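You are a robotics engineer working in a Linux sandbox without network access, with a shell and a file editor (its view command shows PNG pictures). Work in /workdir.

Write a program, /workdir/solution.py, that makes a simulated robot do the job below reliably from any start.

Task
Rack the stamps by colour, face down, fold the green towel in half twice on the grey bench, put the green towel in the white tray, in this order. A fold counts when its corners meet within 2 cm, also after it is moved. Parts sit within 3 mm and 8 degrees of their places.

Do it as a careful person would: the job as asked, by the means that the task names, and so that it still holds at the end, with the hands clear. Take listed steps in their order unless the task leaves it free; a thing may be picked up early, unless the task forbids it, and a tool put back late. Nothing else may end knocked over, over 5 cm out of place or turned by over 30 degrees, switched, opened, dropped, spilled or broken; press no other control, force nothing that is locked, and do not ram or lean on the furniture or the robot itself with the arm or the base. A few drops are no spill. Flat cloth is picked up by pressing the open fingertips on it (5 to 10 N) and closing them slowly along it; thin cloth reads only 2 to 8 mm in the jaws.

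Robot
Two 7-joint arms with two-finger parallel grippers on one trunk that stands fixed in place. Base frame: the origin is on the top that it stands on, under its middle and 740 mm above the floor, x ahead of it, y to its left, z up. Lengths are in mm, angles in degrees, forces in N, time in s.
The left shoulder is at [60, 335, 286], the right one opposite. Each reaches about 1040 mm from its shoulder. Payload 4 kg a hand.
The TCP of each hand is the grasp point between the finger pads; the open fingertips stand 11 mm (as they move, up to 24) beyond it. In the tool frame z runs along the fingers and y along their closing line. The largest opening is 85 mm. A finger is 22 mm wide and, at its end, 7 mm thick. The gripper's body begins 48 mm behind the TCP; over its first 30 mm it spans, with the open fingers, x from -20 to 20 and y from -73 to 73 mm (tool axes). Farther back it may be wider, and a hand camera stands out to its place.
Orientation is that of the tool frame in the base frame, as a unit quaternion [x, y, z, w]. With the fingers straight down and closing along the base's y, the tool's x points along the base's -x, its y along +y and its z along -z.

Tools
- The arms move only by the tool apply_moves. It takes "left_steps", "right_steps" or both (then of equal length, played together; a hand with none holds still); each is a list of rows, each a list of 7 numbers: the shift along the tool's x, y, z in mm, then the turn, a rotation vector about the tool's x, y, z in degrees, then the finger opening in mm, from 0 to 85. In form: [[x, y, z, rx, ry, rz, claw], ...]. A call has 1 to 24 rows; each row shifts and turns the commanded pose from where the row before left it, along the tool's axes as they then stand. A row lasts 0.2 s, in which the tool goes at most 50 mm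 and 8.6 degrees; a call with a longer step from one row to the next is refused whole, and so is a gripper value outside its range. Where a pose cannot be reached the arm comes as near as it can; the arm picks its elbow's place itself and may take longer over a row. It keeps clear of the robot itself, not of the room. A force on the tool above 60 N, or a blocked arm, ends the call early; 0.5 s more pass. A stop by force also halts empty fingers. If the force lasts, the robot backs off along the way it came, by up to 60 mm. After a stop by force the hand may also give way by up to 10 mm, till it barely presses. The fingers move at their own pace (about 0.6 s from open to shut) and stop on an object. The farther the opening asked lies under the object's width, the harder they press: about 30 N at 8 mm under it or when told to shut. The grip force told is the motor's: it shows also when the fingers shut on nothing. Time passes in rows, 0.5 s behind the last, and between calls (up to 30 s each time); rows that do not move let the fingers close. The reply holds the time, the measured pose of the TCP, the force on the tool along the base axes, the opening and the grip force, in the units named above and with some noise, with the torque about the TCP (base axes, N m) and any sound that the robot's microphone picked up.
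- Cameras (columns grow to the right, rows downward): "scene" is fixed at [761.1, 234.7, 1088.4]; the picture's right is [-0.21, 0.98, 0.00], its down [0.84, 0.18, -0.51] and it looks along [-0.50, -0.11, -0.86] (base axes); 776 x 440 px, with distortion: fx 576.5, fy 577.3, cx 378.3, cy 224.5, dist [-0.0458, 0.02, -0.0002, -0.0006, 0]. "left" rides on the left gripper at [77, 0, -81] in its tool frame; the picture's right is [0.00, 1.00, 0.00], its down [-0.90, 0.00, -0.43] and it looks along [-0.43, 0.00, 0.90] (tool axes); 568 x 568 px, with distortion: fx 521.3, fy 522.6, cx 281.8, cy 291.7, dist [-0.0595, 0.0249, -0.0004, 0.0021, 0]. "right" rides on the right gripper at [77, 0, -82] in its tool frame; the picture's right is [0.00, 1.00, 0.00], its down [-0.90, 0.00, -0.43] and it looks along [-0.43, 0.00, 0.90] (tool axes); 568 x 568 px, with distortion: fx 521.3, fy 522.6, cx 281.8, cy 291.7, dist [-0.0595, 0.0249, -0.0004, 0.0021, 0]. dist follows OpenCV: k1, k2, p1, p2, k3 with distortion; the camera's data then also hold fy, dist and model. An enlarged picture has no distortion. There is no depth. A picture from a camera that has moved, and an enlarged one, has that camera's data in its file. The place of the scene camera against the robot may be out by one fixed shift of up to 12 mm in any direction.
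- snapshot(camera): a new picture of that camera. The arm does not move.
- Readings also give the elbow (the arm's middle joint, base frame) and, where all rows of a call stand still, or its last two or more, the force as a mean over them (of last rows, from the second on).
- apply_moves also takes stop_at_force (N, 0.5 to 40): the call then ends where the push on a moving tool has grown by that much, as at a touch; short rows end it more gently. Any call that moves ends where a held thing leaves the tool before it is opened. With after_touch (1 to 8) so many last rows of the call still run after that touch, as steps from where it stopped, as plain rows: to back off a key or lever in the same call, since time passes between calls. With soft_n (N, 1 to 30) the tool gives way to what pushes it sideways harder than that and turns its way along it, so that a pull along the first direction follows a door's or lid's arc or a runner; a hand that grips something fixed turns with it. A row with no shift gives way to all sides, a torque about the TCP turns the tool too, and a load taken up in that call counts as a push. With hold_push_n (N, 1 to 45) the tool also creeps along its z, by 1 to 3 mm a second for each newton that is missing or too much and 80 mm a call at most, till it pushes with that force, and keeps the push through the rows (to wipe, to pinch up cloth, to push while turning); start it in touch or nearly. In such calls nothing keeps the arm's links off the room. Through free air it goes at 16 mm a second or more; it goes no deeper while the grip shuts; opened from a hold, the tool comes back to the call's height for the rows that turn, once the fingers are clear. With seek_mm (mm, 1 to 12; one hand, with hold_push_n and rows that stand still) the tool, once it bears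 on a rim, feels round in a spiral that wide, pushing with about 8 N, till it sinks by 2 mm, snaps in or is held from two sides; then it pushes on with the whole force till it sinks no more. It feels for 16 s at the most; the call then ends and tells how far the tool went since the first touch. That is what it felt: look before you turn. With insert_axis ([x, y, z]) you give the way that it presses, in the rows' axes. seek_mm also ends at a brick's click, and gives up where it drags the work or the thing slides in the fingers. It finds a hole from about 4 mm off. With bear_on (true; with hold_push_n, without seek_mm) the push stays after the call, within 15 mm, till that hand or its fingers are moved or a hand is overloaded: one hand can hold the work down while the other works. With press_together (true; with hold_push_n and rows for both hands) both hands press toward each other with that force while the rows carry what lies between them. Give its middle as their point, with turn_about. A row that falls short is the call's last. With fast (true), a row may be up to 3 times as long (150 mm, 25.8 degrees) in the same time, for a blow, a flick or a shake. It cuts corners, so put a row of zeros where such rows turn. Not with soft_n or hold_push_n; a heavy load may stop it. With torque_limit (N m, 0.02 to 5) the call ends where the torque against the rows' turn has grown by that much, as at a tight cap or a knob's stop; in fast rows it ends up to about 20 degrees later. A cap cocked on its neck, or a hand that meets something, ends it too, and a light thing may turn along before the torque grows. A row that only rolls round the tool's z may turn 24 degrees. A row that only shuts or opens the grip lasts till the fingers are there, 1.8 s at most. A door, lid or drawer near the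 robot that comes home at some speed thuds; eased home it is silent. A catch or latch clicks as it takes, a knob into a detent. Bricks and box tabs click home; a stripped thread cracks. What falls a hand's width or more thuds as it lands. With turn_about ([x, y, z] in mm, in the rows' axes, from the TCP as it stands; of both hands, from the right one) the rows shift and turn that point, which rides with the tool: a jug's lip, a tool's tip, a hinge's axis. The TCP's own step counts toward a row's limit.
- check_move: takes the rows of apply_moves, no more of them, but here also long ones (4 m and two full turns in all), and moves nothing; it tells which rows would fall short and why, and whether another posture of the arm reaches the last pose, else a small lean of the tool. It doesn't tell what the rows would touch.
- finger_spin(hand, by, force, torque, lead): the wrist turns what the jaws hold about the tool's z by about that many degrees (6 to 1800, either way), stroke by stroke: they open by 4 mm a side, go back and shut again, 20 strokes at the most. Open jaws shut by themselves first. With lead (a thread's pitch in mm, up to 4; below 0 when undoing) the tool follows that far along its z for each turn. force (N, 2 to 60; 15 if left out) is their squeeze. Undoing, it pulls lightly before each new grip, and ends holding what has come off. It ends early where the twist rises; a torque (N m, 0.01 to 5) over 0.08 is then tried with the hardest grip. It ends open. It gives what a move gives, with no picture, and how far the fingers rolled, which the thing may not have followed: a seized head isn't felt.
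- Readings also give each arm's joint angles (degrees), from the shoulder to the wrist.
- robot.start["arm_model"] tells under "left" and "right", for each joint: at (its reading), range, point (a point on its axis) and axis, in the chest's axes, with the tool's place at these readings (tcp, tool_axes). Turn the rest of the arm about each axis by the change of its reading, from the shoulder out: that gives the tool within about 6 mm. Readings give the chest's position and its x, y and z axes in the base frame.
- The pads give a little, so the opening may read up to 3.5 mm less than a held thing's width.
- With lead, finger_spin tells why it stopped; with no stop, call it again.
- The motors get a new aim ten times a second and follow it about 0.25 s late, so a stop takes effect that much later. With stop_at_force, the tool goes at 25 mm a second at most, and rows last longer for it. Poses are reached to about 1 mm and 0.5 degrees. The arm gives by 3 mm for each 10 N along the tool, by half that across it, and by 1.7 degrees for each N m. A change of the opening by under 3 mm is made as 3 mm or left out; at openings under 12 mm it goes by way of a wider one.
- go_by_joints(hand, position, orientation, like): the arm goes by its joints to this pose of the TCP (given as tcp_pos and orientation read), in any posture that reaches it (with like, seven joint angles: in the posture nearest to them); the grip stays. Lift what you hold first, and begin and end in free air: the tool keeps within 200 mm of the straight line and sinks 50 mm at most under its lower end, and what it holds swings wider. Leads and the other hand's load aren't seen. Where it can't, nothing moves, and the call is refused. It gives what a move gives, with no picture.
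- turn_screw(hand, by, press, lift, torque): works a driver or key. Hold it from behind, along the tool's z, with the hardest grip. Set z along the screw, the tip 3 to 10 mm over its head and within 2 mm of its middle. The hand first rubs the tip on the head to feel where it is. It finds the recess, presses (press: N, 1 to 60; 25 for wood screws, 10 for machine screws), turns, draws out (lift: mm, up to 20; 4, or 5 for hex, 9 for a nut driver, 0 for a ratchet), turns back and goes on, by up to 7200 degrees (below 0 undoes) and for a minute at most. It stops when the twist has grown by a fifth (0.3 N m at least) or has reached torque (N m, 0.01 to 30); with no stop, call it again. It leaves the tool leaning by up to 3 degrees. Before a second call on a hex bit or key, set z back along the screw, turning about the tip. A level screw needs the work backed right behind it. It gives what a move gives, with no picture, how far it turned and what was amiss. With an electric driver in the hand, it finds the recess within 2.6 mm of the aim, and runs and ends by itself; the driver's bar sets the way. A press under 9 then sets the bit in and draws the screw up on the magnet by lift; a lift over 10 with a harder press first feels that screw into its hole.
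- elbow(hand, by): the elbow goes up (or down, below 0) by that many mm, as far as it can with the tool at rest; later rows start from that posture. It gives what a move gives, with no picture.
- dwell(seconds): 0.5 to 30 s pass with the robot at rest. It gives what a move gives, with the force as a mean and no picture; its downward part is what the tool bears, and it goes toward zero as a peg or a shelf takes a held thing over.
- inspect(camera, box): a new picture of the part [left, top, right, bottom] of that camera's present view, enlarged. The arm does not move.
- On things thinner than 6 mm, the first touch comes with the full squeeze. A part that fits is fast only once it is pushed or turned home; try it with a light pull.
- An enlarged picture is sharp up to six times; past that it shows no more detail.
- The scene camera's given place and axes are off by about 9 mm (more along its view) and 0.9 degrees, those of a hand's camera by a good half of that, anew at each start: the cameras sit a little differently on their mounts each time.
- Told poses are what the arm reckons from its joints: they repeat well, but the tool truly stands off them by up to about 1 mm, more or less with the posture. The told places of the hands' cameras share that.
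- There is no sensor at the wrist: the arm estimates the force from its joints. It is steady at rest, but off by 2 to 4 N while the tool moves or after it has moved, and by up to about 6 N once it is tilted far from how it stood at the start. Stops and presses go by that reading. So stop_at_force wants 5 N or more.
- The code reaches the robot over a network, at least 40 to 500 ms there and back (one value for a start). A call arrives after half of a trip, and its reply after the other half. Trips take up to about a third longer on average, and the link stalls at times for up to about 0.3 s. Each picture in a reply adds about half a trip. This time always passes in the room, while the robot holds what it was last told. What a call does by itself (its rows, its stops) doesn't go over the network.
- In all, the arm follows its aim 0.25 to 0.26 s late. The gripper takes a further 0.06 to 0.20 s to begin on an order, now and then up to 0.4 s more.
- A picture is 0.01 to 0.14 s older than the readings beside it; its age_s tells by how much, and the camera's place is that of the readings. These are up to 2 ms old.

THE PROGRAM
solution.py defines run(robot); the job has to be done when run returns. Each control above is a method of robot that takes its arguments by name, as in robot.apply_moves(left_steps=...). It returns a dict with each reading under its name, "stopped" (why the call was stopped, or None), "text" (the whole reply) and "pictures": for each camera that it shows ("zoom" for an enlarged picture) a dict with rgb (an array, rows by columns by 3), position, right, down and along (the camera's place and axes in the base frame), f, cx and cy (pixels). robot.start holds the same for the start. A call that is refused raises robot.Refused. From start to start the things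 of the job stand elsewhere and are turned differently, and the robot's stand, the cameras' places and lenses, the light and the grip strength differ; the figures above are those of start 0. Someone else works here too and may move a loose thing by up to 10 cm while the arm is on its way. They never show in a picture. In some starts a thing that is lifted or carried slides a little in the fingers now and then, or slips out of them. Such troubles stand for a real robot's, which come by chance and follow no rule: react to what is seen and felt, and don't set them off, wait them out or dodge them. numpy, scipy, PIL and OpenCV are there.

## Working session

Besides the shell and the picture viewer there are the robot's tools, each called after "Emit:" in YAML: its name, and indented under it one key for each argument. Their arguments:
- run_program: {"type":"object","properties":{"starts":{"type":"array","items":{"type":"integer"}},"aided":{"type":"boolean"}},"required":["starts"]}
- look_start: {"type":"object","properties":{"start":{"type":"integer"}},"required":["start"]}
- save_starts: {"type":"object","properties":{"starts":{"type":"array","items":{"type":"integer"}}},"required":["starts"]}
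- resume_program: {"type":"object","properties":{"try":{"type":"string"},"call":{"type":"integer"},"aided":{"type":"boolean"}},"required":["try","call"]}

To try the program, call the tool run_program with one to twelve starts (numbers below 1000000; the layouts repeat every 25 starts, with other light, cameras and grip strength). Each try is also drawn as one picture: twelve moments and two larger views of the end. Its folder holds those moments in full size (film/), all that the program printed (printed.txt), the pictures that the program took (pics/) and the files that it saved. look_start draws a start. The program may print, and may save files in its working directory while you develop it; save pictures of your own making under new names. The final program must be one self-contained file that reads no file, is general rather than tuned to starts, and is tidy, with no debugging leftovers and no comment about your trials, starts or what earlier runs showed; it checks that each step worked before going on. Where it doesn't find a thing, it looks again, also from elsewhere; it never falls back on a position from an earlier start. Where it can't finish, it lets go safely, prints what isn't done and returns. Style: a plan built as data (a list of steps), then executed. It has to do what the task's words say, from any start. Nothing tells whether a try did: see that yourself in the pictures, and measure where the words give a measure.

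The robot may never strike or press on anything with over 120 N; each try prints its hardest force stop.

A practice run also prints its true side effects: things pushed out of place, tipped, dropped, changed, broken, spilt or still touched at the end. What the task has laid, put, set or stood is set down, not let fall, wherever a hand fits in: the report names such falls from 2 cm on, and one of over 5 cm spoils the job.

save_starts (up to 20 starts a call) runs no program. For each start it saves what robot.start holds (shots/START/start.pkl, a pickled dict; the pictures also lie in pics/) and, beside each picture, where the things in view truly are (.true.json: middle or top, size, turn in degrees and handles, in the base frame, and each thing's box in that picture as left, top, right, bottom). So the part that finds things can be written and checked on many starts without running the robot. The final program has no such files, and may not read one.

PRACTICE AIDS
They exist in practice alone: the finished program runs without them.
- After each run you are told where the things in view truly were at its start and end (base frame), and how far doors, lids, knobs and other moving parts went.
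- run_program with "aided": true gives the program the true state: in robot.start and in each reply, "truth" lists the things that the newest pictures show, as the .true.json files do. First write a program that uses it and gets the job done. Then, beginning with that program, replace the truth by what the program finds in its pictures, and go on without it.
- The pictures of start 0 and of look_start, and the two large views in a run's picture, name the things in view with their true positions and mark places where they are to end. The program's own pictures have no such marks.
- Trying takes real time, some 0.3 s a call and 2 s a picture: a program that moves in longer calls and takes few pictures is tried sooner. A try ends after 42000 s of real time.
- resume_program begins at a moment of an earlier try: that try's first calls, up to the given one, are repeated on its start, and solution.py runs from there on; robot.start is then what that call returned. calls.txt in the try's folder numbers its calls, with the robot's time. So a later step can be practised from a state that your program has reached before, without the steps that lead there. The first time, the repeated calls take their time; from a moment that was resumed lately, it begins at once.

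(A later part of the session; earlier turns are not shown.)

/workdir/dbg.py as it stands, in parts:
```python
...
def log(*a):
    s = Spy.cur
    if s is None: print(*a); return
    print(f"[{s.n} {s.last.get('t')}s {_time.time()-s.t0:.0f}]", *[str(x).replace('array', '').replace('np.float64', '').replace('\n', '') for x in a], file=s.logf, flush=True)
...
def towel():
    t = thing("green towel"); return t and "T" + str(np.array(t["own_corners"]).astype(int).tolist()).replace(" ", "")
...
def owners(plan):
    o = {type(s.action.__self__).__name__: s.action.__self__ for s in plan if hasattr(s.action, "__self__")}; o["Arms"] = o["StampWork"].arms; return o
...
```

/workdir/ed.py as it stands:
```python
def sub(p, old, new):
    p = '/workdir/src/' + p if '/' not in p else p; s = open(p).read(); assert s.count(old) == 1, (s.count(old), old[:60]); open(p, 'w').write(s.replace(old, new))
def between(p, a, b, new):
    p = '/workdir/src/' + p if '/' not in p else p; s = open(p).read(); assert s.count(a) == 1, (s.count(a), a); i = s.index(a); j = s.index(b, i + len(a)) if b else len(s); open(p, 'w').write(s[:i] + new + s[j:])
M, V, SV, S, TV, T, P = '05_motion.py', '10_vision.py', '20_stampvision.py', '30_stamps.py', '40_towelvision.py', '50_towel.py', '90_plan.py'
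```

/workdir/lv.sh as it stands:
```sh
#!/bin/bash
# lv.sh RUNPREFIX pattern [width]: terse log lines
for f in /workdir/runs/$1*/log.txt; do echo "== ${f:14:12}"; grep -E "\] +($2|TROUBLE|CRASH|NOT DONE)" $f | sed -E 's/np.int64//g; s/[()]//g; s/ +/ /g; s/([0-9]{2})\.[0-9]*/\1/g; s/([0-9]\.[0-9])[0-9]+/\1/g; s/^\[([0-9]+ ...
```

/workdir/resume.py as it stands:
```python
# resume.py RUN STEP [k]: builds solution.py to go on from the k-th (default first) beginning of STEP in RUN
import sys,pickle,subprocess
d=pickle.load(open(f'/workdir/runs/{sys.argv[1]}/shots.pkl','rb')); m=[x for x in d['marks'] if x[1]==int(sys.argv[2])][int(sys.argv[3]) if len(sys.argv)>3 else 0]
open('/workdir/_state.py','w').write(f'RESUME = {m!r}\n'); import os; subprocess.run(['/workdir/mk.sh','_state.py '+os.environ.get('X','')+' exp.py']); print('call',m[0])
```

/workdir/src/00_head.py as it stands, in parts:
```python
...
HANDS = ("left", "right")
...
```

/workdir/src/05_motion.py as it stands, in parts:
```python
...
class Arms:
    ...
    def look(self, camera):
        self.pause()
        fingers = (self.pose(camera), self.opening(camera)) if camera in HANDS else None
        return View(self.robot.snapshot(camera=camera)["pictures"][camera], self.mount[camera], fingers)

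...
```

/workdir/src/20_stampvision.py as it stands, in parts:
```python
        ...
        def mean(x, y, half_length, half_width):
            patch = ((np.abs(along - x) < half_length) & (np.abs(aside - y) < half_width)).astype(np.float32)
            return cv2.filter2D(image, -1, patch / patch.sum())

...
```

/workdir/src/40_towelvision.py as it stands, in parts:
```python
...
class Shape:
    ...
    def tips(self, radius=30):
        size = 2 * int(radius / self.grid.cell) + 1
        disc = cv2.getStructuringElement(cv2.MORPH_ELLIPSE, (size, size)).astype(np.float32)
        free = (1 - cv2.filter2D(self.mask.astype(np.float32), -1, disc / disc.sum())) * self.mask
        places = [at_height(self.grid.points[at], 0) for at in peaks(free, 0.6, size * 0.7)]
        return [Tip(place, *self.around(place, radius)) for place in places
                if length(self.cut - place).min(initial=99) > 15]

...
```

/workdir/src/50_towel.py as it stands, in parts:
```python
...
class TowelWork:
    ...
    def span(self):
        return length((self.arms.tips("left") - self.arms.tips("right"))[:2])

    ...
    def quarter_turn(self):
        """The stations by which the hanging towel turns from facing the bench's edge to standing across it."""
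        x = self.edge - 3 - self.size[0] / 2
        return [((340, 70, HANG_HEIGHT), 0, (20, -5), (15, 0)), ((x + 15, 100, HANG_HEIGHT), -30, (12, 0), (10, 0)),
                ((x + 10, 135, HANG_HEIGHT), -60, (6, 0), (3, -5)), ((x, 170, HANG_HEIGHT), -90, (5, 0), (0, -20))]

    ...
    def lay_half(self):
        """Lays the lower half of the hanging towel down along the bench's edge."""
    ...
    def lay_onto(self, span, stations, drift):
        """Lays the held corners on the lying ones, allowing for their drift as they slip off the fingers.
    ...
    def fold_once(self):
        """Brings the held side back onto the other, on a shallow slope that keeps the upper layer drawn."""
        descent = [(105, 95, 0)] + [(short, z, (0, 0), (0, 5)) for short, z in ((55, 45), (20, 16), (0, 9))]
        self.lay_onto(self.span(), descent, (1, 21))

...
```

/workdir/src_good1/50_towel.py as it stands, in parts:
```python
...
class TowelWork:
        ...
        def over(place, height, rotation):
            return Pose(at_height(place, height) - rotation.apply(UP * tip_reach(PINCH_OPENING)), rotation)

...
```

```bash
cd /workdir && sed -n 280,302p src/50_towel.py && cat src/00_head.py src/40_towelvision.py && ./lv.sh 054 'see|ends' 260; cat dbg.py
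```

```text
        self.place = np.array([edge - 130, 55, 0])
        self.spreads[-1] += 1

    def is_sharp(self, shape, corner):
        """Whether a corner lies out flat: a rolled one looks blunt. Cloth that was handled much is allowed more."""
        log("  sharp", shape.around(corner, 45)[0])
        return shape.around(corner, 45)[0] < 107.5 + 2.5 * max(0, sum(self.spreads) - 3)

    def slide(self, corners, goal):
        """Slides the towel by its front corners, with the fingertips pressed on it, till their middle is at a goal."""
        arms, opening, behind = self.arms, 16, 27 + max(goal[0] - self.edge, OVERHANG)
        middle, side = (corners["left"] + corners["right"]) / 2, corners["left"] - corners["right"]

        def on(hand, part, z):
            turn = (1 - part) * (heading(side) - 90)
            place = (middle + part * (at_height(goal, 0) - middle) - behind * towards(turn)
                     + SIDE[hand] * (length(side) / 2 - 25) * towards(turn + 90))
            return tips_at(place + z * UP, self.yaw(hand) + turn, (0, self.lean(hand)), opening)

        for hand in reversed(HANDS):
            if arms.miss(hand, on(hand, 0, 90)) > 30:
                above = on(hand, 0, 110)
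                arms.travel(hand, Pose(above.position + 50 * SIDE[hand] * LEFT, above.rotation), opening)
"""Racks the stamps by colour, folds the towel in half twice and lays it in the tray."""
import copy
import itertools
from collections import namedtuple

import cv2
import numpy as np
from scipy import ndimage, optimize
from scipy.spatial.transform import Rotation

# The robot (mm, degrees).
HANDS = ("left", "right")
SIDE = {"left": 1, "right": -1}
SHOULDER = {hand: np.array([60.0, 330.0 * SIDE[hand], 286.0]) for hand in HANDS}
UPPER_ARM, FOREARM, WRIST = 420.8, 314.4, 309.5
CAMERA_AT = np.array([77.0, 0.0, -81.0])
CAMERA_LEAN = 25.5
FINGERS_DOWN = Rotation.from_quat([0, 1, 0, 0])
RESTING_PLACE = {"left": (440, 560, 180), "right": (520, -210, 180)}
WIDE = 85.0
AHEAD, LEFT, UP = np.eye(3)

# The fixed bench, which has a wall along its right edge, and the sizes of the parts.
BENCH_LOW, BENCH_HIGH = np.array([-245.0, -445.0]), np.array([445.0, 745.0])
STAMP_RADIUS, STAMP_HEIGHT, DIE_HEIGHT = 11.0, 50.0, 9.0
RACK_HEIGHT, RACK_PITCH, RING_RADIUS, RING_MIDDLE = 30.0, 44.0, 18.0, 15.3
HOLE_DEPTH = 22.0
TOWEL_WIDTH, TOWEL_LENGTH = 290.0, 385.0
TRAY_SIZE, TRAY_HEIGHT, TRAY_FLOOR = np.array([280.0, 230.0]), 30.0, 4.0

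Pose = namedtuple("Pose", "position rotation")


class Trouble(Exception):
    """A step did not work as it should."""


def unit(v):
    v = np.asarray(v, float)
    return v / np.maximum(np.linalg.norm(v, axis=-1, keepdims=True), 1e-9)


def length(v):
    return np.linalg.norm(v, axis=-1)


def at_height(place, z):
    return np.array([place[0], place[1], z], float)


def heading(v):
    return float(np.degrees(np.arctan2(v[1], v[0])))


def towards(degrees):
    return np.array([np.cos(np.radians(degrees)), np.sin(np.radians(degrees)), 0.0])


def wrapped(degrees):
    return (degrees + 180) % 360 - 180
# ---------------------------------------------------------------- finding the towel, the tray and the bench's edge

CLOTH_LEVEL = 2.0
GREEN = 0.065

# A point where the towel's outline sticks out, the angle that the cloth fills there, and the way into it.
Tip = namedtuple("Tip", "place angle inward")


def greenness(view, grey):
    """For each pixel, how far green outweighs both red and blue, against the bench's grey."""
    logs = np.log((cv2.GaussianBlur(view.rgb, (0, 0), 1.0) / grey * np.mean(grey)) + 4).astype(np.float32)
    return logs[..., 1] - np.maximum(logs[..., 0], logs[..., 2])


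class Shape:
    """The outline of the towel on the bench, as one or more pictures from above show it."""

    def __init__(self, views, grey, level=CLOTH_LEVEL):
        self.grid = Grid((-150, BENCH_LOW[1]), BENCH_HIGH + (130, 0), level, 1.0)
        seen, bare = np.zeros((2, *self.grid.shape), bool)
        self.shade = np.zeros(self.grid.shape)
        for view in views:
            sees = view.sees(self.grid.points)
            self.shade[~seen] = np.log(view.sample(self.grid.points).sum(2) + 10)[~seen]
            seen |= sees
            bare |= sees & (view.sample(self.grid.points, greenness(view, grey)) < GREEN)
        green = ndimage.binary_closing(seen & ~bare, iterations=2)
        labels, _ = ndimage.label(ndimage.binary_opening(green))
        sizes = np.bincount(labels.ravel(), minlength=2)[1:]
        self.mask = ndimage.binary_fill_holes(labels == 1 + sizes.argmax())
        self.points = self.grid.points[self.mask] * (1, 1, 0)
        self.area = len(self.points) * self.grid.cell ** 2
        rim = self.mask & ~ndimage.binary_erosion(self.mask)
        hidden = ndimage.binary_dilation(~seen, iterations=3)
        self.outline = self.grid.points[rim & ~hidden] * (1, 1, 0)
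        self.cut = self.grid.points[rim & hidden] * (1, 1, 0)

    def around(self, place, radius):
        """The angle that the cloth fills round a place, and the way into the middle of that cloth."""
        offsets = self.points - at_height(place, 0)
        near = offsets[length(offsets) < radius]
        return 360 * len(near) * self.grid.cell ** 2 / (np.pi * radius ** 2), unit(near.sum(0))

    def tips(self, radius=30):
        size = 2 * int(radius / self.grid.cell) + 1
        disc = cv2.getStructuringElement(cv2.MORPH_ELLIPSE, (size, size)).astype(np.float32)
        free = (1 - cv2.filter2D(self.mask.astype(np.float32), -1, disc / disc.sum())) * self.mask
        places = [at_height(self.grid.points[at], 0) for at in peaks(free, 0.6, size * 0.7)]
        return [Tip(place, *self.around(place, radius)) for place in places
                if length(self.cut - place).min(initial=99) > 15]

    def flaws(self, place):
        """How unlike a flat, square corner the cloth round a tip is."""
        angles, ways = zip(*(self.around(place, radius) for radius in (25, 45, 70)))
        inner = ndimage.binary_erosion(self.mask & (length(self.grid.points - place) < 60), iterations=6)
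        rumples = ndimage.gaussian_gradient_magnitude(self.shade, 1.5)[inner]
        return (np.abs(np.subtract(angles, 95)).mean() + 50 * length(ways[0] - ways[-1])
                + 500 * np.percentile(np.r_[rumples, 0.2], 95))

    def hem_strength(self, place, courses):
        """How plainly a hem runs across other cloth, from a corner along one of the courses."""
        inner = ndimage.binary_erosion(self.mask, iterations=7)
        best = 0.0
        for course in courses:
            along, aside = np.meshgrid(np.arange(10, 260.0), np.arange(-9, 10.0), indexing="ij")
            points = place + along[..., None] * towards(course) + aside[..., None] * towards(course + 90)
            at = np.moveaxis(self.grid.index(points), -1, 0)
            line = ndimage.gaussian_filter(ndimage.map_coordinates(self.shade, at, order=1), (8, 1), order=(0, 2))
            crossing = ndimage.map_coordinates(inner, at, order=0).all(1)
            best = max(best, line[crossing, 3:-3][:90].max(1).sum())
        return best

    def crookedness(self, right, left):
        """How far the outline strays from a straight hem between two points, which has the cloth behind it."""
        ahead = np.cross(unit(left - right), UP)
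        points = np.linspace(right, left, 30)[2:-2, None] + np.arange(-29.5, 30)[:, None] * ahead
        cloth = ndimage.map_coordinates(self.mask, np.moveaxis(self.grid.index(points), -1, 0), order=0)
        return np.abs(cloth.sum(1) - 30).max()

    def corner(self, outward, near=None):
        """Where the cloth (or the part of it near a place) sticks out farthest in a direction."""
        points = self.points if near is None else self.points[length(self.points - at_height(near, 0)) < 80]
        if not len(points):
            raise Trouble("a corner of the towel is not where it should be")
        out = points @ unit(outward)
        return points[out > out.max() - 2].mean(0) + 2 * unit(outward)

    def on_hem(self, corner, ahead):
        """A corner, moved ahead as far as the hem beside it reaches: the corner itself may droop or be rolled."""
        offsets = self.points - corner
        return corner + ahead * (offsets[np.abs(offsets @ np.cross(UP, ahead)) < 40] @ ahead).max()

    def front_corner(self, side, near):
        return self.on_hem(self.corner(AHEAD + side * LEFT, near), AHEAD)

    def is_folded(self, crease, size):
        """Whether the layers meet: then they fill a rectangle of a size, along and across the crease."""
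        aside = np.cross(UP, crease)
        corners = np.array([[self.corner(end * crease + side * aside) for side in (1, -1)] for end in (1, -1)])
        width, depths = length(corners[1, 0] - corners[1, 1]), length(corners[0] - corners[1])
        log("fold is", width - size[0], depths - size[1], round(100 * self.area / size.prod()))
        return abs(width - size[0]) < 16 and np.abs(depths - size[1]).max() < 12 and self.area > 0.93 * size.prod()


def find_front_edge(view):
    """How far ahead the bench ends: the strongest step in colour that runs straight across the picture."""
    grid = Grid(view.origin - (110, 60, 0), view.origin + (130, 60, 0), 0, 0.5)
    step = ndimage.gaussian_filter(np.log(view.sample(grid.points) + 10), (1.5, 3, 0), order=(1, 0, 0))
    strength = np.median(length(step) * view.sees(grid.points), axis=1)
    return grid.points[strength.argmax(), 0, 0]


def find_tray(view):
    """The middle of the tray on the bench's left part and the heading of its long sides, from its bright rim."""
    grid = Grid((-30, 220), BENCH_HIGH + 60, TRAY_HEIGHT, 2.0)
    rim = cv2.morphologyEx(np.log(view.sample(grid.points).min(2) + 10), cv2.MORPH_TOPHAT, np.ones((7, 7)))
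    rim = cv2.GaussianBlur(cv2.dilate(np.minimum(rim, 0.2) * view.sees(grid.points), np.ones((3, 3))), (0, 0), 1.0)
    stops = np.array([[1, 1], [1, 0], [1, -1], [0, -1], [-1, -1], [-1, 0], [-1, 1], [0, 1]]) * (TRAY_SIZE / 2 - 2)
    reach, best, found = int(length(stops[0]) / grid.cell) + 2, 0.035, None
    for turn in range(-90, 90, 2):
        ends = np.round(reach + stops @ [towards(turn)[1::-1], towards(turn + 90)[1::-1]] / grid.cell).astype(int)
        pieces = [cv2.line(np.zeros((2 * reach + 1,) * 2, np.float32), *ends[[k - 1, k]].tolist(), 1) for k in range(8)]
        fits = [cv2.filter2D(rim, -1, piece / piece.sum(), borderType=cv2.BORDER_CONSTANT) for piece in pieces]
        score = 1 / np.mean(1 / np.maximum(fits, 0.01), 0)
        if score.max() > best:
            best, found = score.max(), (at_height(grid.place(np.unravel_index(score.argmax(), grid.shape)), 0), turn)
    return found
== 054_start186
575 ends {[442,128],[146,142]} 295 T[[442,-5,137],[157,-4,136],[153,136,11],[444,129,1]]
580 see down [425 108 10] T[[436,107,32],[150,125,31],[155,165,11],[446,142,1]]
585 see open [424 109 10] T[[434,117,34],[154,126,36],[155,166,10],[446,142,1]]
590 see moved [425 115 9.] T[[434,124,32],[152,133,32],[156,169,5],[446,142,1]]
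595 see moved [426 122 9.] T[[434,131,31],[150,145,23],[158,170,2],[446,142,1]]
600 see moved [426 130 7.] T[[436,138,17],[150,153,9],[158,171,1],[446,142,1]]
605 see up [426 130 118] T[[435,137,5],[151,153,9],[156,170,5],[446,142,1]]
# ---- development only
import pickle as _pickle, time as _time
np.set_printoptions(precision=2, suppress=True, linewidth=220)
class Spy:
    cur = None
    def __init__(s, robot):
        s._r = robot; s.start = robot.start; s.Refused = robot.Refused; s.n = 0; s.shots = []; s.last = robot.start; s.truth = robot.start.get('truth'); Spy.cur = s; s.tag = ''; s.t0 = _time.time()
        s.logf = open('log.txt', 'w')
    def __getattr__(s, name):
        f = getattr(s._r, name)
        def call(**kw):
            r = f(**kw); s.n += 1
            if 'left_tcp_pos' in r: s.last = r
            if 'right_elbow' in r and r['right_elbow'][1] < -345 and name != 'dwell': log('  [wall]', r['right_elbow'], r['right_tcp_pos'])
            if r.get('stopped'): log('  [stop]', r['stopped'][:110])
            for k in r:
                if 'sound' in k or 'hear' in k: log('  [sound]', k, r[k])
            for c, p in (r.get('pictures') or {}).items():
                s.truth = r.get('truth')
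                s.shots.append(dict(n=s.n, cam=kw.get('camera', c), kind=c, tag=s.tag, pic=p, truth=r.get('truth'), last={k: v for k, v in s.last.items() if k not in ('pictures', 'text', 'truth')}))
            return r
        return call
    def save(s, **extra):
        _pickle.dump(dict(shots=s.shots, **extra), open('shots.pkl', 'wb')); s.logf.flush()
def log(*a):
    s = Spy.cur
    if s is None: print(*a); return
    print(f"[{s.n} {s.last.get('t')}s {_time.time()-s.t0:.0f}]", *[str(x).replace('array', '').replace('np.float64', '').replace('\n', '') for x in a], file=s.logf, flush=True)
def thing(name):
    return next((t for t in (Spy.cur.truth or []) if t['name'].startswith(name)), None)
def watch(arms, paths):
    for h, path in paths.items():
        e = [ease(h, p) for p in path]; k = int(np.argmin(e)); q = arms.reading[h + "_joint angles"]
        if e[k] < 2: log("  [ease]", h, k, len(e), path[k].position.round(), posture(h, path[k]).round())
        if abs(q[2]) > 75 or q[1] < 0: log("  [joints]", h, q)
def towel():
    t = thing("green towel"); return t and "T" + str(np.array(t["own_corners"]).astype(int).tolist()).replace(" ", "")
def peek(arms, half=230, at=None):
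    r = arms.robot; v = View(r.start0["pictures"]["scene"]) if "start0" in vars(r) else None
    if v is None: r.start0 = r.snapshot(camera="scene"); v = View(r.start0["pictures"]["scene"])
    P = np.array(at if at is not None else arms.tips("left") * (1, 1, 0.5) - (0, 50, 0), float); u = v.pixels(P); k = v.focal[0] * half / length(P - v.origin); H, W = v.rgb.shape[:2]
    r.inspect(camera="scene", box=[int(max(0, u[0] - k)), int(max(0, u[1] - k)), int(min(W, u[0] + k)), int(min(H, u[1] + k))]); return towel()
MARKS = []
def owners(plan):
    o = {type(s.action.__self__).__name__: s.action.__self__ for s in plan if hasattr(s.action, "__self__")}; o["Arms"] = o["StampWork"].arms; return o
def mark(at, plan):
    log("STEP", at, plan[at].aim); Spy.cur.tag = at
    MARKS.append((Spy.cur.n, at, _pickle.dumps({k: {a: b for a, b in vars(o).items() if a not in ("arms", "robot", "reading", "hold")} for k, o in owners(plan).items()})))
    if at > globals().get("LAST", 99) or sum(m[1] == 5 for m in MARKS) > globals().get("CYCLES", 99): raise KeyboardInterrupt
def side_pose(target, hand="left", dist=480):
    best = None; sight = np.array([-np.sin(np.radians(CAMERA_LEAN)), 0, np.cos(np.radians(CAMERA_LEAN))])
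    for az in (30, 45, 60, 75, 90):
        for el in (15, 30):
            for roll in (0, 90, 180, 270):
                r = attitude(az * SIDE[hand], 90 - el + CAMERA_LEAN) * Rotation.from_rotvec(sight * roll, degrees=True)
                p = Pose(np.array(target, float) - r.apply(CAMERA_AT + dist * sight), r); e = min(ease(hand, p), 10) - el / 10
                if best is None or e > best[0]: best = (e, p, az, el, roll)
    return best
```

```bash
cd /workdir && cat src/05_motion.py; python3 layers.py 045 051 052
```

```text
# ---------------------------------------------------------------- arms

def attitude(yaw, pitch=0.0, roll=0.0):
    """Fingers down, leaning by pitch so that the wrist lies towards yaw; the camera is opposite."""
    return Rotation.from_euler("ZYX", [yaw, pitch, roll], degrees=True) * FINGERS_DOWN


def angles_of(rotation):
    """A hand's yaw, and its leans about the base's x and y."""
    return (rotation * FINGERS_DOWN.inv()).as_euler("zxy", degrees=True)


def tips_at(place, yaw, lean=(0.0, 0.0), opening=0.0):
    """The pose with the middle of the fingertips at a place; the wrist leans towards x and y by lean."""
    rotation = Rotation.from_euler("YX", [lean[0], -lean[1]], degrees=True) * attitude(yaw)
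    return Pose(np.asarray(place, float) - rotation.apply(UP * tip_reach(opening)), rotation)


def looking_at(point, distance, yaw, pitch=CAMERA_LEAN, roll=0.0):
    """The pose from which the hand's camera has the point in the middle of its picture."""
    rotation = attitude(yaw, pitch, roll)
    sight = np.array([-np.sin(np.radians(CAMERA_LEAN)), 0, np.cos(np.radians(CAMERA_LEAN))])
    return Pose(np.asarray(point, float) - rotation.apply(CAMERA_AT + distance * sight), rotation)


def raised(pose, height):
    return Pose(pose.position + height * UP, pose.rotation)


def turned(rotation, degrees):
    return Rotation.from_rotvec(degrees * UP, degrees=True) * rotation


def wrist_of(pose):
    return pose.position - pose.rotation.apply(WRIST * UP)


def posture(hand, pose):
    """The joint angles that reach a pose with the elbow up."""
    wrist = wrist_of(pose) - SHOULDER[hand]
    bend = np.arccos(np.clip((wrist @ wrist - UPPER_ARM ** 2 - FOREARM ** 2) / (2 * UPPER_ARM * FOREARM), -1, 1))
    lean = (np.arctan2(length(wrist[:2]), wrist[2])
            - np.arctan2(FOREARM * np.sin(bend), UPPER_ARM + FOREARM * np.cos(bend)))
    forearm = Rotation.from_euler("ZY", [np.radians(heading(wrist)), lean + bend])
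    rest = (forearm.inv() * pose.rotation * Rotation.from_rotvec(np.pi * UP)).as_euler("ZYZ", degrees=True)
    if abs(rest[0]) > 100:
        rest = [wrapped(rest[0] + 180), -rest[1], wrapped(rest[2] + 180)]
    side = SIDE[hand]
    return np.array([-side * heading(wrist), np.degrees(lean), 0.0, np.degrees(bend),
                     side * rest[0], rest[1], side * rest[2]])


def ease(hand, pose):
    """How many degrees a pose leaves before a joint's end or an awkward posture."""
    q = posture(hand, pose)
    return min(q[1], q[3] - 20, 143 - q[3], 100 - abs(q[4]), q[5] - 8, 115 - q[5], 165 - abs(q[6]))


def turn_between(hand, start, goal, last_joint=None):
    """The change of yaw and leans between two poses, the way round that the last joint allows."""
    turn = wrapped(angles_of(goal.rotation) - angles_of(start.rotation))
    before, after = posture(hand, start), posture(hand, goal)
    if last_joint is not None:
        before[6] = last_joint + wrapped(before[6] - last_joint)
    expected = -SIDE[hand] * (after - before)[[0, 6]].sum()
    turn[0] += 360 * round((expected - turn[0]) / 360)
    return turn


def between(start, goal, turn, part):
    return Pose(start.position + part * (goal.position - start.position),
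                Rotation.from_euler("zxy", angles_of(start.rotation) + part * turn, degrees=True) * FINGERS_DOWN)


def roomy(hand, pose):
    """The pose, moved away from the shoulder where the upper arm would stand upright and the elbow swing."""
    q = posture(hand, pose)
    return Pose(pose.position + 6 * max(0, 12 - q[1]) * towards(-SIDE[hand] * q[0]), pose.rotation)


def tip_reach(opening):
    """How far the fingertips stand beyond the TCP: they advance as they shut."""
    return float(np.interp(opening, [0, 20, 40, 60, 85], [24.0, 23.6, 22.0, 18.5, 11.0]))


def hand_spheres(opening):
    """Spheres (x, y, z, radius in the tool frame) that fill the fingers, and the rest of the hand."""
    tip, half = tip_reach(opening), opening / 2
    fingers = [(x, side * (half + r), tip - back, r) for side in (-1, 1) for x in (-7, 0, 7)
               for back, r in ((3.5, 3.5), (12, 4.5), (22, 5.5), (32, 7))]
    rest = [(0, side * y, z, r) for side in (-1, 1)
            for y, z, r in ((half + 14, tip - 50, 16), (half / 2 + 34, -60, 22))]
    rest += [(0, 0, -80, 36), (0, 0, -120, 42), (84, 0, -94, 24), (-50, 0, -100, 24), (0, 0, -WRIST, 66)]
    rest += [(60, y, -165, 26) for y in (-30, 0, 30)] + [(0, 0, z, 46) for z in (-170, -215, -260)]
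    return np.array(fingers, float), np.array(rest, float)


def fixed_posts(hand):
    """The pole and the other arm's base, as upright cylinders (x, y, radius, height)."""
    x, y = SHOULDER[hand][:2]
    return [(0, 0, 62, 170), (0, 0, 25, 1500), (x, -y, 48, 230), (x, -y, 64, 760)]


def clearance(pose, opening, posts):
    """The least gap between the hand and the wall or upright cylinders."""
    posts, gaps = np.array(posts, float), []
    for spheres, spare in zip(hand_spheres(opening), (0, 4)):
        points = pose.position + pose.rotation.apply(spheres[:, :3])
        beside = length(points[:, None, :2] - posts[:, :2]) - posts[:, 2]
        above = points[:, None, 2] - posts[:, 3]
        apart = np.where((beside > 0) & (above > 0), np.hypot(beside, above), np.maximum(beside, above))
        apart = np.minimum(apart.min(1), points[:, 1] - BENCH_LOW[1])
        gaps.append((apart - spheres[:, 3]).min() - spare)
    return min(gaps)


def hand_gap(pose, other):
    """The least gap between the bodies of two hands."""
    spheres = hand_spheres(WIDE / 2)[1]
    first, second = (each.position + each.rotation.apply(spheres[:, :3]) for each in (pose, other))
    return (length(first[:, None] - second) - spheres[:, 3, None] - spheres[:, 3]).min()


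class Arms:
    """Moves the hands through poses given in the base frame, and takes the pictures."""

    def __init__(self, robot):
        self.robot = robot
        self.reading = robot.start
        self.grip = {hand: WIDE for hand in HANDS}
        self.mount = {camera: np.zeros(6) for camera in (*HANDS, "scene")}
        self.grey = {}
        self.posts = []

    def pose(self, hand):
        return Pose(np.array(self.reading[hand + "_tcp_pos"], float),
                    Rotation.from_quat(self.reading[hand + "_orientation"]))

    def tips(self, hand):
        pose = self.pose(hand)
        return pose.position + pose.rotation.apply(UP * tip_reach(self.opening(hand)))

    def opening(self, hand):
        return self.reading[hand + "_grip_width"]

    def force(self, hand):
        return np.array(self.reading[hand + "_wrist_force"], float)

    def shifted(self, hand, shift):
        pose = self.pose(hand)
        return Pose(pose.position + shift, pose.rotation)

    def pause(self):
        """Lets the arms come to rest, and reads them again."""
        self.reading = self.robot.dwell(seconds=0.5)

    def look(self, camera):
        self.pause()
        fingers = (self.pose(camera), self.opening(camera)) if camera in HANDS else None
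        return View(self.robot.snapshot(camera=camera)["pictures"][camera], self.mount[camera], fingers)

    def look_closely(self, point, reach):
        """The scene camera's enlarged picture of the bench round a point."""
        scene = self.look("scene")
        self.grey["scene"] = bench_grey(scene)
        rim = np.clip(scene.pixels(circle_points(point, [reach])[:, 0]), 0, scene.rgb.shape[1::-1]).astype(int)
        return View(self.robot.inspect(camera="scene", box=np.r_[rim.min(0), rim.max(0)].tolist())["pictures"]["zoom"])

    def follow(self, paths, grips=None, **options):
        """Plays one pose (and opening) a row for each hand given; tells why it stopped, if it did.

        Beside the wall the calls are short, and the right elbow is brought back whenever it drifts out."""
        rows = {}
        for hand, path in paths.items():
            openings = np.broadcast_to((grips or {}).get(hand, self.grip[hand]), len(path))
            rows[hand] = [np.r_[a.rotation.inv().apply(b.position - a.position),
                                (a.rotation.inv() * b.rotation).as_rotvec(degrees=True), opening].tolist()
                          for a, b, opening in zip([self.pose(hand), *path], path, openings)]
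            self.grip[hand] = float(openings[-1])
        by_wall = not options and any(wrist_of(pose)[1] < BENCH_LOW[1] + 345 for pose in paths.get("right", ()))
        batch = 6 if by_wall else 24
        for first in range(0, len(next(iter(rows.values()))), batch):
            if "right" in rows and self.reading["right_elbow"][1] < BENCH_LOW[1] + 110:
                self.reading = self.robot.elbow(hand="right", by=150)
                log("elbow off wall", self.reading["right_elbow"])
            steps = {hand + "_steps": rows[hand][first:first + batch] for hand in rows}
            self.reading = self.robot.apply_moves(**steps, **options)
            if self.reading["stopped"]:
                break
        return self.reading["stopped"]

    def turn_to(self, hand, goal):
        return turn_between(hand, self.pose(hand), goal, self.reading[hand + "_joint angles"][6])

    def push(self, goals, step=40.0, grips=None, **options):
        """Goes straight from goal to goal (a pose or a list of them for each hand), at most step mm a row.

        grips gives one opening for a hand, or one for each goal. Tells why it stopped, if it did."""
        ways = {hand: [goal] if isinstance(goal, Pose) else list(goal) for hand, goal in goals.items()}
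        paths, counts = {hand: [] for hand in ways}, []
        for ends in zip(*ways.values()):
            legs = [(path[-1], end, turn_between(hand, path[-1], end)) if path
                    else (self.pose(hand), end, self.turn_to(hand, end))
                    for (hand, path), end in zip(paths.items(), ends)]
            counts.append(1 + int(max(max(length(b.position - a.position) / step, length(turn) / 6.5)
                                      for a, b, turn in legs)))
            for path, leg in zip(paths.values(), legs):
                path += [between(*leg, part) for part in np.linspace(0, 1, counts[-1] + 1)[1:]]
        openings = {hand: np.repeat(np.broadcast_to(grip, len(counts)), counts) for hand, grip in (grips or {}).items()}
        watch(self, paths)  #dev
        return self.follow(paths, openings, **options)

    def move(self, goals, step=40.0, grips=None):
        """Goes straight to the goals through free air."""
        stopped = self.push(goals, step, grips)
        if stopped:
            raise Trouble(stopped)
        for hand, goal in goals.items():
            goal = goal if isinstance(goal, Pose) else goal[-1]
            if self.miss(hand, goal) > 15:
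                log(self.pose(hand).position, self.reading[hand + "_joint angles"], self.reading["text"].split("chest axes")[1][60:])
                raise Trouble(f"the {hand} hand did not get to {goal.position.round()}")

    def raise_elbow(self, hand):
        """Brings an elbow that has drifted sideways back to the top."""
        if abs(self.reading[hand + "_joint angles"][2]) > 35:
            self.reading = self.robot.elbow(hand=hand, by=150)
            log("elbow", hand, self.reading[hand + "_joint angles"][:3])

    def travel(self, hand, goal, opening=WIDE, step=45.0):
        """Goes to a pose over the things on the bench; next to the wall or a post, the hand turns out in the open."""
        self.raise_elbow(hand)
        start, turn = self.pose(hand), self.turn_to(hand, goal)
        way = [roomy(hand, between(start, goal, turn, part)) for part in (0.25, 0.5, 0.75)] + [goal]
        gaps = [clearance(between(start, goal, turn, part), opening, fixed_posts(hand))
                for part in np.linspace(0, 1, 20)]
        if min(gaps) < min(25, gaps[0] - 1, gaps[-1] - 1):
            middle = np.clip((start.position + goal.position) / 2, (280, -180, 0), (450, 330, 0))
            middle[2] = max(start.position[2], goal.position[2]) + 10
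            way = [roomy(hand, Pose(middle, pose.rotation)) for pose in (start, *way)] + [goal]
        stopped = self.push({hand: way}, step, {hand: opening})
        if stopped:
            raise Trouble(stopped)
        if self.miss(hand, goal) > 15:
            log("travel fell short", hand, goal.position, self.reading[hand + "_joint angles"])
            self.push({hand: self.shifted(hand, 80 * UP)})
            self.swing(hand, raised(goal, 80))
            self.move({hand: goal})

    def look_down(self, hand, point, distance):
        """A picture of a point from above, from the easy pose that takes the least turning."""
        def merit(pose):
            room = min(ease(hand, pose), clearance(pose, WIDE, fixed_posts(hand)) / 2, 15)
            return room - abs(self.turn_to(hand, pose)[0]) / 50 + length(angles_of(pose.rotation)[1:]) / 5

        poses = [looking_at(point, distance, yaw, pitch) for yaw in range(0, 360, 15) for pitch in (CAMERA_LEAN, 12)]
        self.travel(hand, max(poses, key=merit))
        return self.look(hand)

    def miss(self, hand, goal):
        """How far a hand stands from a pose, in mm or degrees."""
        pose = self.pose(hand)
        return max(length(pose.position - goal.position), np.degrees((pose.rotation.inv() * goal.rotation).magnitude()))

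    def settle(self, hand, goal):
        """Goes to a pose close by and corrects what the motors leave over."""
        for _ in range(4):
            self.pause()
            if self.miss(hand, goal) < 0.5:
                break
            self.move({hand: goal}, 10)

    def set_grip(self, grips, rows=1):
        """Changes the openings evenly over so many rows, with the hands at rest."""
        ramps = {hand: np.linspace(min(self.opening(hand), WIDE), grips[hand], rows + 1)[1:].clip(0, WIDE)
                 for hand in grips}
        self.follow({hand: [self.pose(hand)] * rows for hand in grips}, ramps)

    def swing(self, hand, goal):
        """Goes to a pose high in free air by the joints, ending with the elbow up."""
        self.reading = self.robot.go_by_joints(
            hand=hand, position=goal.position.tolist(), orientation=goal.rotation.as_quat().tolist(),
            like=posture(hand, goal).tolist())
        if self.reading["stopped"]:
            raise Trouble(self.reading["stopped"])

    def rest(self, hand):
        """Takes an empty hand up and out of the other's way, and sets its elbow right if it has wandered."""
        goal = tips_at(RESTING_PLACE[hand], 135 * SIDE[hand])
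        if self.miss(hand, goal) > 15:
            height = self.tips(hand)[2]
            if height < 95:
                self.move({hand: self.shifted(hand, (110 - height) * UP)}, 25, {hand: max(self.grip[hand], 30)})
            self.travel(hand, goal)
        if np.abs(posture(hand, goal) - self.reading[hand + "_joint angles"]).max() > 60:
            log("re-swing", hand, self.reading[hand + "_joint angles"])
            self.swing(hand, goal)
149  -7 -11   6 |  9  27   6 | 11  18  20 | -8 -10   5 | -8  -4  11 | 11 -27  22 | 11  -7   3 |  7  -9  10 | 26  18  21 | 37  38  33
150  -1   7   2 |  2   5   1 |  2   5   1 | -2   7   3 | -7  10   6 |  7  10   6 | -5  -4   1 | -7  -7   3 | -6   7   7 | 14  15  14
151  -4  -5   0 |  2  -7   2 |  2  -7   1 | -1  -2   2 |-16  -6   2 |-16   0   3 |  3  -3   1 |  8 -14   2 |  6 -15   4 | 17  17  16
157   0   6   5 | -1   9   0 | -1   9   0 | -1   4   2 | -1   1   8 |  7  -3   7 | -3  -1   3 | -1   0   7 | -4  20   2 | 12  21  21
159  -4  -7   3 | -1   1   5 |  1   2   6 |  1  -4   2 |  0  -2   7 |  5  -4  11 |  3  -1   1 |  1  -4   7 |  0  16   9 | 13  20  20
163  -7  -7   0 |  2  -1   1 |  2  -1   1 | -4  -7   1 | -4  -2  14 |  6   2   8 |  6  -5   1 |  2  -6  11 | -1   3   7 | 15  13  11
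166   1   3  13 | -3   0   2 | -3   0   2 | -4   3   7 |  0   4   8 |  2   3   9 | -1  -4   7 | -1  -2   8 |  0   2   9 | 10   9   6
167  12 -16  20 | -1   8   2 | -1   9   3 | 18 -21   5 |  0  10  10 |  6   0  22 | 26  20   6 | -1  -3  19 |  8   6  26 | 36  38  35
168   3   8   7 |  1   2   2 |  1   3   2 |  2   7   0 |  0  13   1 | 11  15   9 | -4  -1   1 |-13  -1   1 |-15   8  10 | 21  20  17
170   0  -4   9 |  1  -2   5 |  0  -3   5 | -1  -3   3 | -4   1   5 |  1   5   8 |  3  -3   4 |  2  -6   6 |  0   0   7 | 10   9   6
173  -3   2   6 | 11  10   9 | 10  14   5 | -3   2   3 |  0   7   4 | 20  -9   5 | -1  -3   5 | -5  -1   6 | 13  20   5 | 26  28  28
149  -1   5   3 |  3  -6   1 |  3  -6  -1 |  3   5   1 | -7  -2   5 |  3   4   4 | -3   2   2 | -8  -1   3 | -2   3   4 | 13   9   8
175  -4   0   3 | -3   3   6 |  0   4  12 | -1   1   2 | -1   1   3 |  3  -4   9 | -4   1   2 | -5   0   3 |  2  -2   9 | 10  10   7
176  -6  -5   6 | -1   0   3 | -1   0   5 | -4  -2   4 | -4  -7   8 |  5  -3  20 | -8  -2   2 |-10  -6   5 | -2  -5  19 | 21  20  12
177  -1   4   6 |-10  16   0 |  3  26  17 |  0   4   6 | -9   7  11 |  1 -20  23 |  6   5   6 |  6  12  10 | 25  -4  18 | 31  31  25
178   3   1   3 |  6  -7   7 |  5  -8   8 |  1   1   1 | -6  -2   0 |  4   3   7 | -4   1   2 | -9  -3   2 |  4   6   8 | 13  17  16
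180  -4  -6   2 | -1   3   7 |  2   3   5 |  1  -3   2 | -8  -1   7 |  1  -1  11 | -4  -3   1 | -9  -2   3 | -1  -1  10 | 11  11   9
181  -2  -5   1 | -1   1   5 | -1   3   4 | -1  -5   1 | -3  -3   2 |  1  -7   4 | -8  -6   0 | -9  -4   2 | -4  -7   4 |  8  10  10
182  -2  -2   0 |  1  -1  15 |  1  -1  15 | -2   0   1 | -4   0   3 |  6   1  11 | -8  -3   0 |-11  -2   1 |  6   3  11 | 13  20  18
183  -1   5   1 | -1   2  11 | -2   4  10 |  0   3   1 | -5  10   0 |  4   9   7 | -5   2   1 | -8   7   0 | -1   8   7 | 12  11  11
184  -2  -2   8 | -3   3   4 |  0   1   6 |  0  -1   7 | -6  -3  10 | -4  -3  12 | -2   0   6 | -8  -3   7 | -1  -1   9 | 13  11   9
185  -7  -3  -2 | -2   5   5 | -1   6   5 | -5  -2   1 | -9  -4   3 | -6  -9  10 | -7  -2   1 | -9  -3   2 | -4  -7   8 | 15  11   9
186  -8   0  10 | -5  12   0 | -4  16   0 | -1   5   3 |-10   2  15 |-13 -22   7 | -1   1   2 |  5   8  15 | 21   0   7 | 30  23  22
    f1 back     | f1 front   | slid front | f2 L2      | L3         | L4         | tray L2    | L3         | L4         | f2 tray 2D
avg  -2  -1   5 |  0   4   4 |  1   4   6 | -1  -1   3 | -5   1   6 |  3  -3  10 | -0  -1   3 | -4  -2   6 |  3   3  10 | 17  18  16
sd    4   6   5 |  4   8   4 |  3   8   6 |  5   6   2 |  4   6   4 |  7  10   6 |  7   5   2 |  6   5   5 | 10   9   6 |  8   9   8
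```

```bash
cd /workdir && cat > drag.py <<'EOF'
# fold 1: error of measured ends, drag of the bottom corners, landing of the top corners against the last measured ends
import glob,re,sys,json,numpy as np
R=[]; fmt=lambda r:' |'.join(' '.join(f'{v:4.0f}' for v in r[k:k+2]) for k in range(0,len(r),2))
for f in sorted(sum((glob.glob(f'/workdir/runs/{p}*/log.txt') for p in sys.argv[1:]),[])):
    ev=[(m.group(1),np.array(json.loads(m.group(3)),float),m.group(2)) for l in open(f) for m in [re.search(r'\] (fold|ends|slid|hem) (.*)T(\[\[.*\]\])',l)] if m]
    for (k,E,s),(k2,a,_) in zip(ev,ev[1:]):
        if k=='ends' and k2=='fold':
            v=[float(x) for x in re.findall(r'-?\d+\.\d*',s)]; L,Rr=np.array(v[:3]),np.array(v[3:6])
            if abs(L[0]-Rr[0])<200: continue
            z=np.argsort(E[:,2]); lo,hi=z[:2],z[2:]
            o=[max(lo,key=lambda i:E[i,0]),min(lo,key=lambda i:E[i,0]),max(hi,key=lambda i:E[i,0]),min(hi,key=lambda i:E[i,0])]; E=E[o]; a=a[o]; M=np.array([L,Rr])
            r=np.r_[M[:,1],(M-E[:2])[:,1],E[2:,2],(a-E)[:2,1],(a[2:]-M)[:,1],(a[2:]-a[:2])[:,1],(a[2:]-a[:2])[:,0],a[2:,2]]; R.append(r); print(f[14:17],f[23:-8].rjust(3),fmt(r))
print('        ends y    | meas err | held z   | drag     | top-ends | top-bot y| top-bot x| top z   (front back)')
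print('avg    ',fmt(np.mean(R,0))); print('sd     ',fmt(np.std(R,0)))
EOF
python3 drag.py 045 051 052 053 054
```

```text
045 149  126  137 |   9   -1 | 143  143 |   5    2 |  23   -8 |  27  -11 |   9   -7 |   7    7
045 150  132  133 |   3    2 | 147  147 |   5   17 |   7   22 |   5    7 |   2   -1 |   2    6
045 151  142  143 |   0    1 | 141  139 |   1    0 |  -6   -6 |  -7   -5 |   2   -4 |   3    6
045 157  137  137 |   0    4 | 140  149 |  -8    9 |   1   11 |   9    6 |  -1    0 |   1   11
045 159  120  128 |  -2   -1 | 141  137 |  -1    3 |   2   -3 |   1   -7 |  -1   -4 |   6    4
045 161  126   97 |  -1   15 | 148  130 |   8   31 | -35    1 | -44  -15 | -10   -4 |  24   12
045 163  142  140 |   3    1 | 143  141 |   1    1 |  -3   -7 |  -1   -7 |   2   -7 |   2    1
045 166  134  125 |  -2   -1 | 145  150 |  -4    5 |  -2    9 |   0    3 |  -3    1 |   3   14
045 167  133  123 |  -1    4 | 151  125 |   3    2 |  12  -18 |   8  -16 |  -1   12 |   3   21
045 168  138  136 |   4    7 | 143  147 |   2    9 |   0   10 |   2    8 |   1    3 |   6   10
045 170  141  137 |  13   -0 | 141  142 |  13    0 |  -2   -4 |  -2   -4 |   1    0 |   6   10
045 173  132  127 |  12   -0 | 143  149 |   4    5 |   2    7 |  10    2 |  11   -3 |  22    7
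051 149  136  137 |   0    7 | 144  143 |   1    4 |  -5    2 |  -6    5 |   3   -1 |   4   11
052 175  138  147 |   1    3 | 140  142 |   0    0 |   2   -3 |   3    0 |  -3   -4 |   7    4
052 176  142  139 |  -0   -2 | 139  140 |  -1    0 |  -1   -3 |   0   -5 |  -1   -6 |   4    7
052 177  132  137 |  -2    1 | 141  145 |   4    2 |  22    5 |  16    4 | -10   -1 |   1    7
052 178  153  142 |   3   -0 | 136  141 |   1   -2 |  -9   -1 |  -7    1 |   6    3 |   8    4
052 180  148  134 |   4   -4 | 138  143 |  -1    1 |  -2   -1 |   3   -6 |  -1   -4 |   8    3
052 181  136  148 |  12    4 | 145  138 |  22    1 |  11   -8 |   1   -5 |  -1   -2 |  18    5
052 182  144  144 |   2    2 | 143  143 |   1    2 |  -2   -2 |  -1   -2 |   1   -2 |  16    2
052 183  128  126 |   0    4 | 148  145 |   5    7 |   7    8 |   2    5 |  -1   -1 |  18    4
052 184  132  137 |  -1    0 | 149  141 |  14   -2 |  18   -4 |   3   -2 |  -3   -2 |   4    9
052 185  141  141 |   0    2 | 143  142 |  -2    1 |   3   -4 |   5   -3 |  -2   -7 |   6    5
052 186  127  136 |   1    2 | 149  146 |   1    7 |  12    5 |  12    0 |  -5   -8 |   1   15
        ends y    | meas err | held z   | drag     | top-ends | top-bot y| top-bot x| top z   (front back)
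avg      136  135 |   3    2 | 143  142 |   3    4 |   2    0 |   2   -2 |  -0   -2 |   8    8
sd         8   10 |   4    4 |   4    6 |   6    7 |  11    8 |  12    6 |   5    4 |   7    5
```

```bash
cd /workdir && cat > drag2.py <<'EOF'
import glob,re,sys,json,numpy as np
R=[]
for f in sorted(sum((glob.glob(f'/workdir/runs/{p}*/log.txt') for p in sys.argv[1:]),[])):
    txt=open(f).read(); e=re.search(r'\] edge \[\(?([\d.]+)\)?, \(?([\d.]+)',txt); edge=np.mean([float(e.group(1)),float(e.group(2))]) if e else np.nan
    ev=[(m.group(1),np.array(json.loads(m.group(3)),float),m.group(2)) for l in txt.split('\n') for m in [re.search(r'\] (fold|ends|slid|hem) (.*)T(\[\[.*\]\])',l)] if m]
    num=lambda s:np.array([float(x) for x in re.findall(r'-?\d+\.\d*',s)][:6]).reshape(2,3)
    for (k0,S,s0),(k,E,s),(k2,a,_) in zip(ev,ev[1:],ev[2:]):
        if k0=='slid' and k=='ends' and k2=='fold':
            M=num(s); O=num(s0)
            if abs(M[0,0]-M[1,0])<200 or f[23:-8] in ('149','161','167'): continue
            z=np.argsort(E[:,2]); lo,hi=z[:2],z[2:]
            o=[max(lo,key=lambda i:E[i,0]),min(lo,key=lambda i:E[i,0]),max(hi,key=lambda i:E[i,0]),min(hi,key=lambda i:E[i,0])]; E=E[o]; a=a[o]; S=S[o]
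            for j in (0,1): R.append([int(f[23:-8]),j,O[j,0]-edge,S[2+j,0]-edge,S[2+j,2],M[j,1],E[2+j,2],(a[2+j]-M[j])[1],(a[2+j]-a[j])[1]])
R=np.array(R); np.set_printoptions(precision=2,suppress=True,linewidth=200)
print('start side over(meas) over(true) z endsy heldz top-ends top-bot'); print(R[np.argsort(R[:,7])].round().astype(int)[::2])
print(np.corrcoef(R[:,2:].T)[-2:])
for cols in ([2],[5],[2,5]):
    for t in (7,8):
        A=np.c_[R[:,cols]-R[:,cols].mean(0),R[:,1],np.ones(len(R))]; c=np.linalg.lstsq(A,R[:,t],rcond=None)[0]; print(cols,t,c,R[:,t].std().round(1),(R[:,t]-A@c).std().round(1), R[:,cols].mean(0))
EOF
python3 drag2.py 045 052
```

```text
start side over(meas) over(true) z endsy heldz top-ends top-bot
[[178   0  12  11  -3 153 136  -9  -7]
 [163   1  11  12  -2 140 141  -7  -7]
 [151   0  12  13  -5 142 141  -6  -7]
 [185   1  12  14  -1 141 142  -4  -3]
 [159   1  10  11   1 128 137  -3  -7]
 [176   1  11  12  -3 139 140  -3  -5]
 [182   0  12  10 -10 144 143  -2  -1]
 [170   0  11  12   1 141 141  -2  -2]
 [182   1  14  14   2 144 143  -2  -2]
 [178   1  12  12  -5 142 141  -1   1]
 [168   0  10  11  -5 138 143   0   2]
 [175   0  11  12  -5 138 140   2   3]
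 [159   0  10  13  -8 120 141   2   1]
 [186   1  11  12  -6 136 146   5   0]
 [183   0  15   9 -13 128 148   7   2]
 [150   0  11  14  -6 132 147   7   5]
 [166   1   8  13  -9 125 150   9   3]
 [181   0   9   7 -11 136 145  11   1]
 [186   0  18  16  12 127 149  12  12]
 [150   1  13  15  -4 133 147  22   7]]
[[ 0.01  0.22 -0.11 -0.59  0.7   1.    0.77]
 [ 0.1   0.26  0.15 -0.42  0.48  0.77  1.  ]]
[2] 7 [ 0.01 -1.38  2.89] 7.6 7.6 [12.48]
[2] 8 [ 0.19 -3.14  2.67] 5.4 5.2 [12.48]
[5] 7 [-0.64 -1.49  2.94] 7.6 6.1 [136.98]
[5] 8 [-0.33 -3.25  2.73] 5.4 4.6 [136.98]
[2, 5] 7 [ 0.04 -0.64 -1.48  2.93] 7.6 6.1 [ 12.48 136.98]
[2, 5] 8 [ 0.2  -0.33 -3.18  2.69] 5.4 4.6 [ 12.48 136.98]
```

```bash
cd /workdir && cat > /tmp/e.py <<'EOF'
exec(open('/workdir/ed.py').read())
sub(T, "descent = [(105, 95, 0)] + [(short, z, (0, 0), (0, 5)) for short, z in ((55, 45), (20, 16), (0, 9))]", "descent = [(95, 115, 0)] + [(short, z, (0, 0), (0, 5)) for short, z in ((36, 58), (9, 20), (0, 9))]")
sub(T, "self.lay_onto(self.span(), descent, (1, 21))", "self.lay_onto(self.span(), descent, (0, 22))")
EOF
python3 /tmp/e.py; cat > x2.py <<'EOF'
ONCE = 1
def prepare(robot, arms, plan):
    t = owners(plan)["TowelWork"]; q = t.quarter_turn(); t.quarter_turn = lambda: q[-1:] * 2; t.lay_half()
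    def see(tag):
        for h in HANDS: arms.look(h)
        log("see", tag, arms.tips("left").round(), towel())
    old = t.release
    def release(*a):
        see("down"); old(*a); see("up")
    t.release = release; t.fold_once()
    raise KeyboardInterrupt
EOF
X="x2.py" python3 resume.py 052_start186 11
```

```text
call 567
```

Emit:
resume_program:
  try: "052_start186"
  call: 567
  aided: true

```text
start 186: the program ran to its end; ended at 1038 s after 20 calls; force stops 0; side effects: none; picture: runs/055_start186/film.png
truly, at the start (base frame, mm): red clay stamp middle [379.0, 22.0, 25.0], turned 39.0 degrees; orange clay stamp middle [219.0, -219.0, 25.0], turned 178.0 degrees; yellow clay stamp middle [418.0, -142.0, 25.0], turned 92.0 degrees; green clay stamp middle [225.0, 56.0, 25.0], turned 176.0 degrees; blue clay stamp middle [243.0, -175.0, 25.0], turned 122.0 degrees; purple clay stamp middle [286.0, -94.0, 25.0], turned 87.0 degrees; pink clay stamp middle [306.0, -178.0, 25.0], turned -109.0 degrees; white clay stamp middle [226.0, -129.0, 25.0], turned -160.0 degrees; black clay stamp middle [272.0, -17.0, 25.0], turned 20.0 degrees; green towel middle [122.0, 140.0, 19.0], its own corners [[227.0, 203.0, 1.0], [135.0, 174.0, 1.0], [-5.0, 187.0, 1.0], [126.0, 10.0, 1.0]], 28% lying open; towel tray top [250.0, 510.0, 4.0], turned 90.0 degrees
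truly, at the end (base frame, mm): yellow clay stamp middle [97.0, -126.0, 33.0], turned 92.0 degrees; pink clay stamp middle [184.0, -215.0, 33.0], turned -139.0 degrees; green towel middle [291.0, 48.0, 2.0], its own corners [[438.0, 136.0, 1.0], [151.0, 149.0, 15.0], [155.0, 154.0, 4.0], [445.0, 133.0, 1.0]], 52% lying open; grey bench top [100.0, 150.0, 0.0], turned 90.0 degrees; towel tray top [250.0, 510.0, 4.0], turned 90.0 degrees; white tray middle [250.0, 510.0, 15.0], turned 90.0 degrees
```

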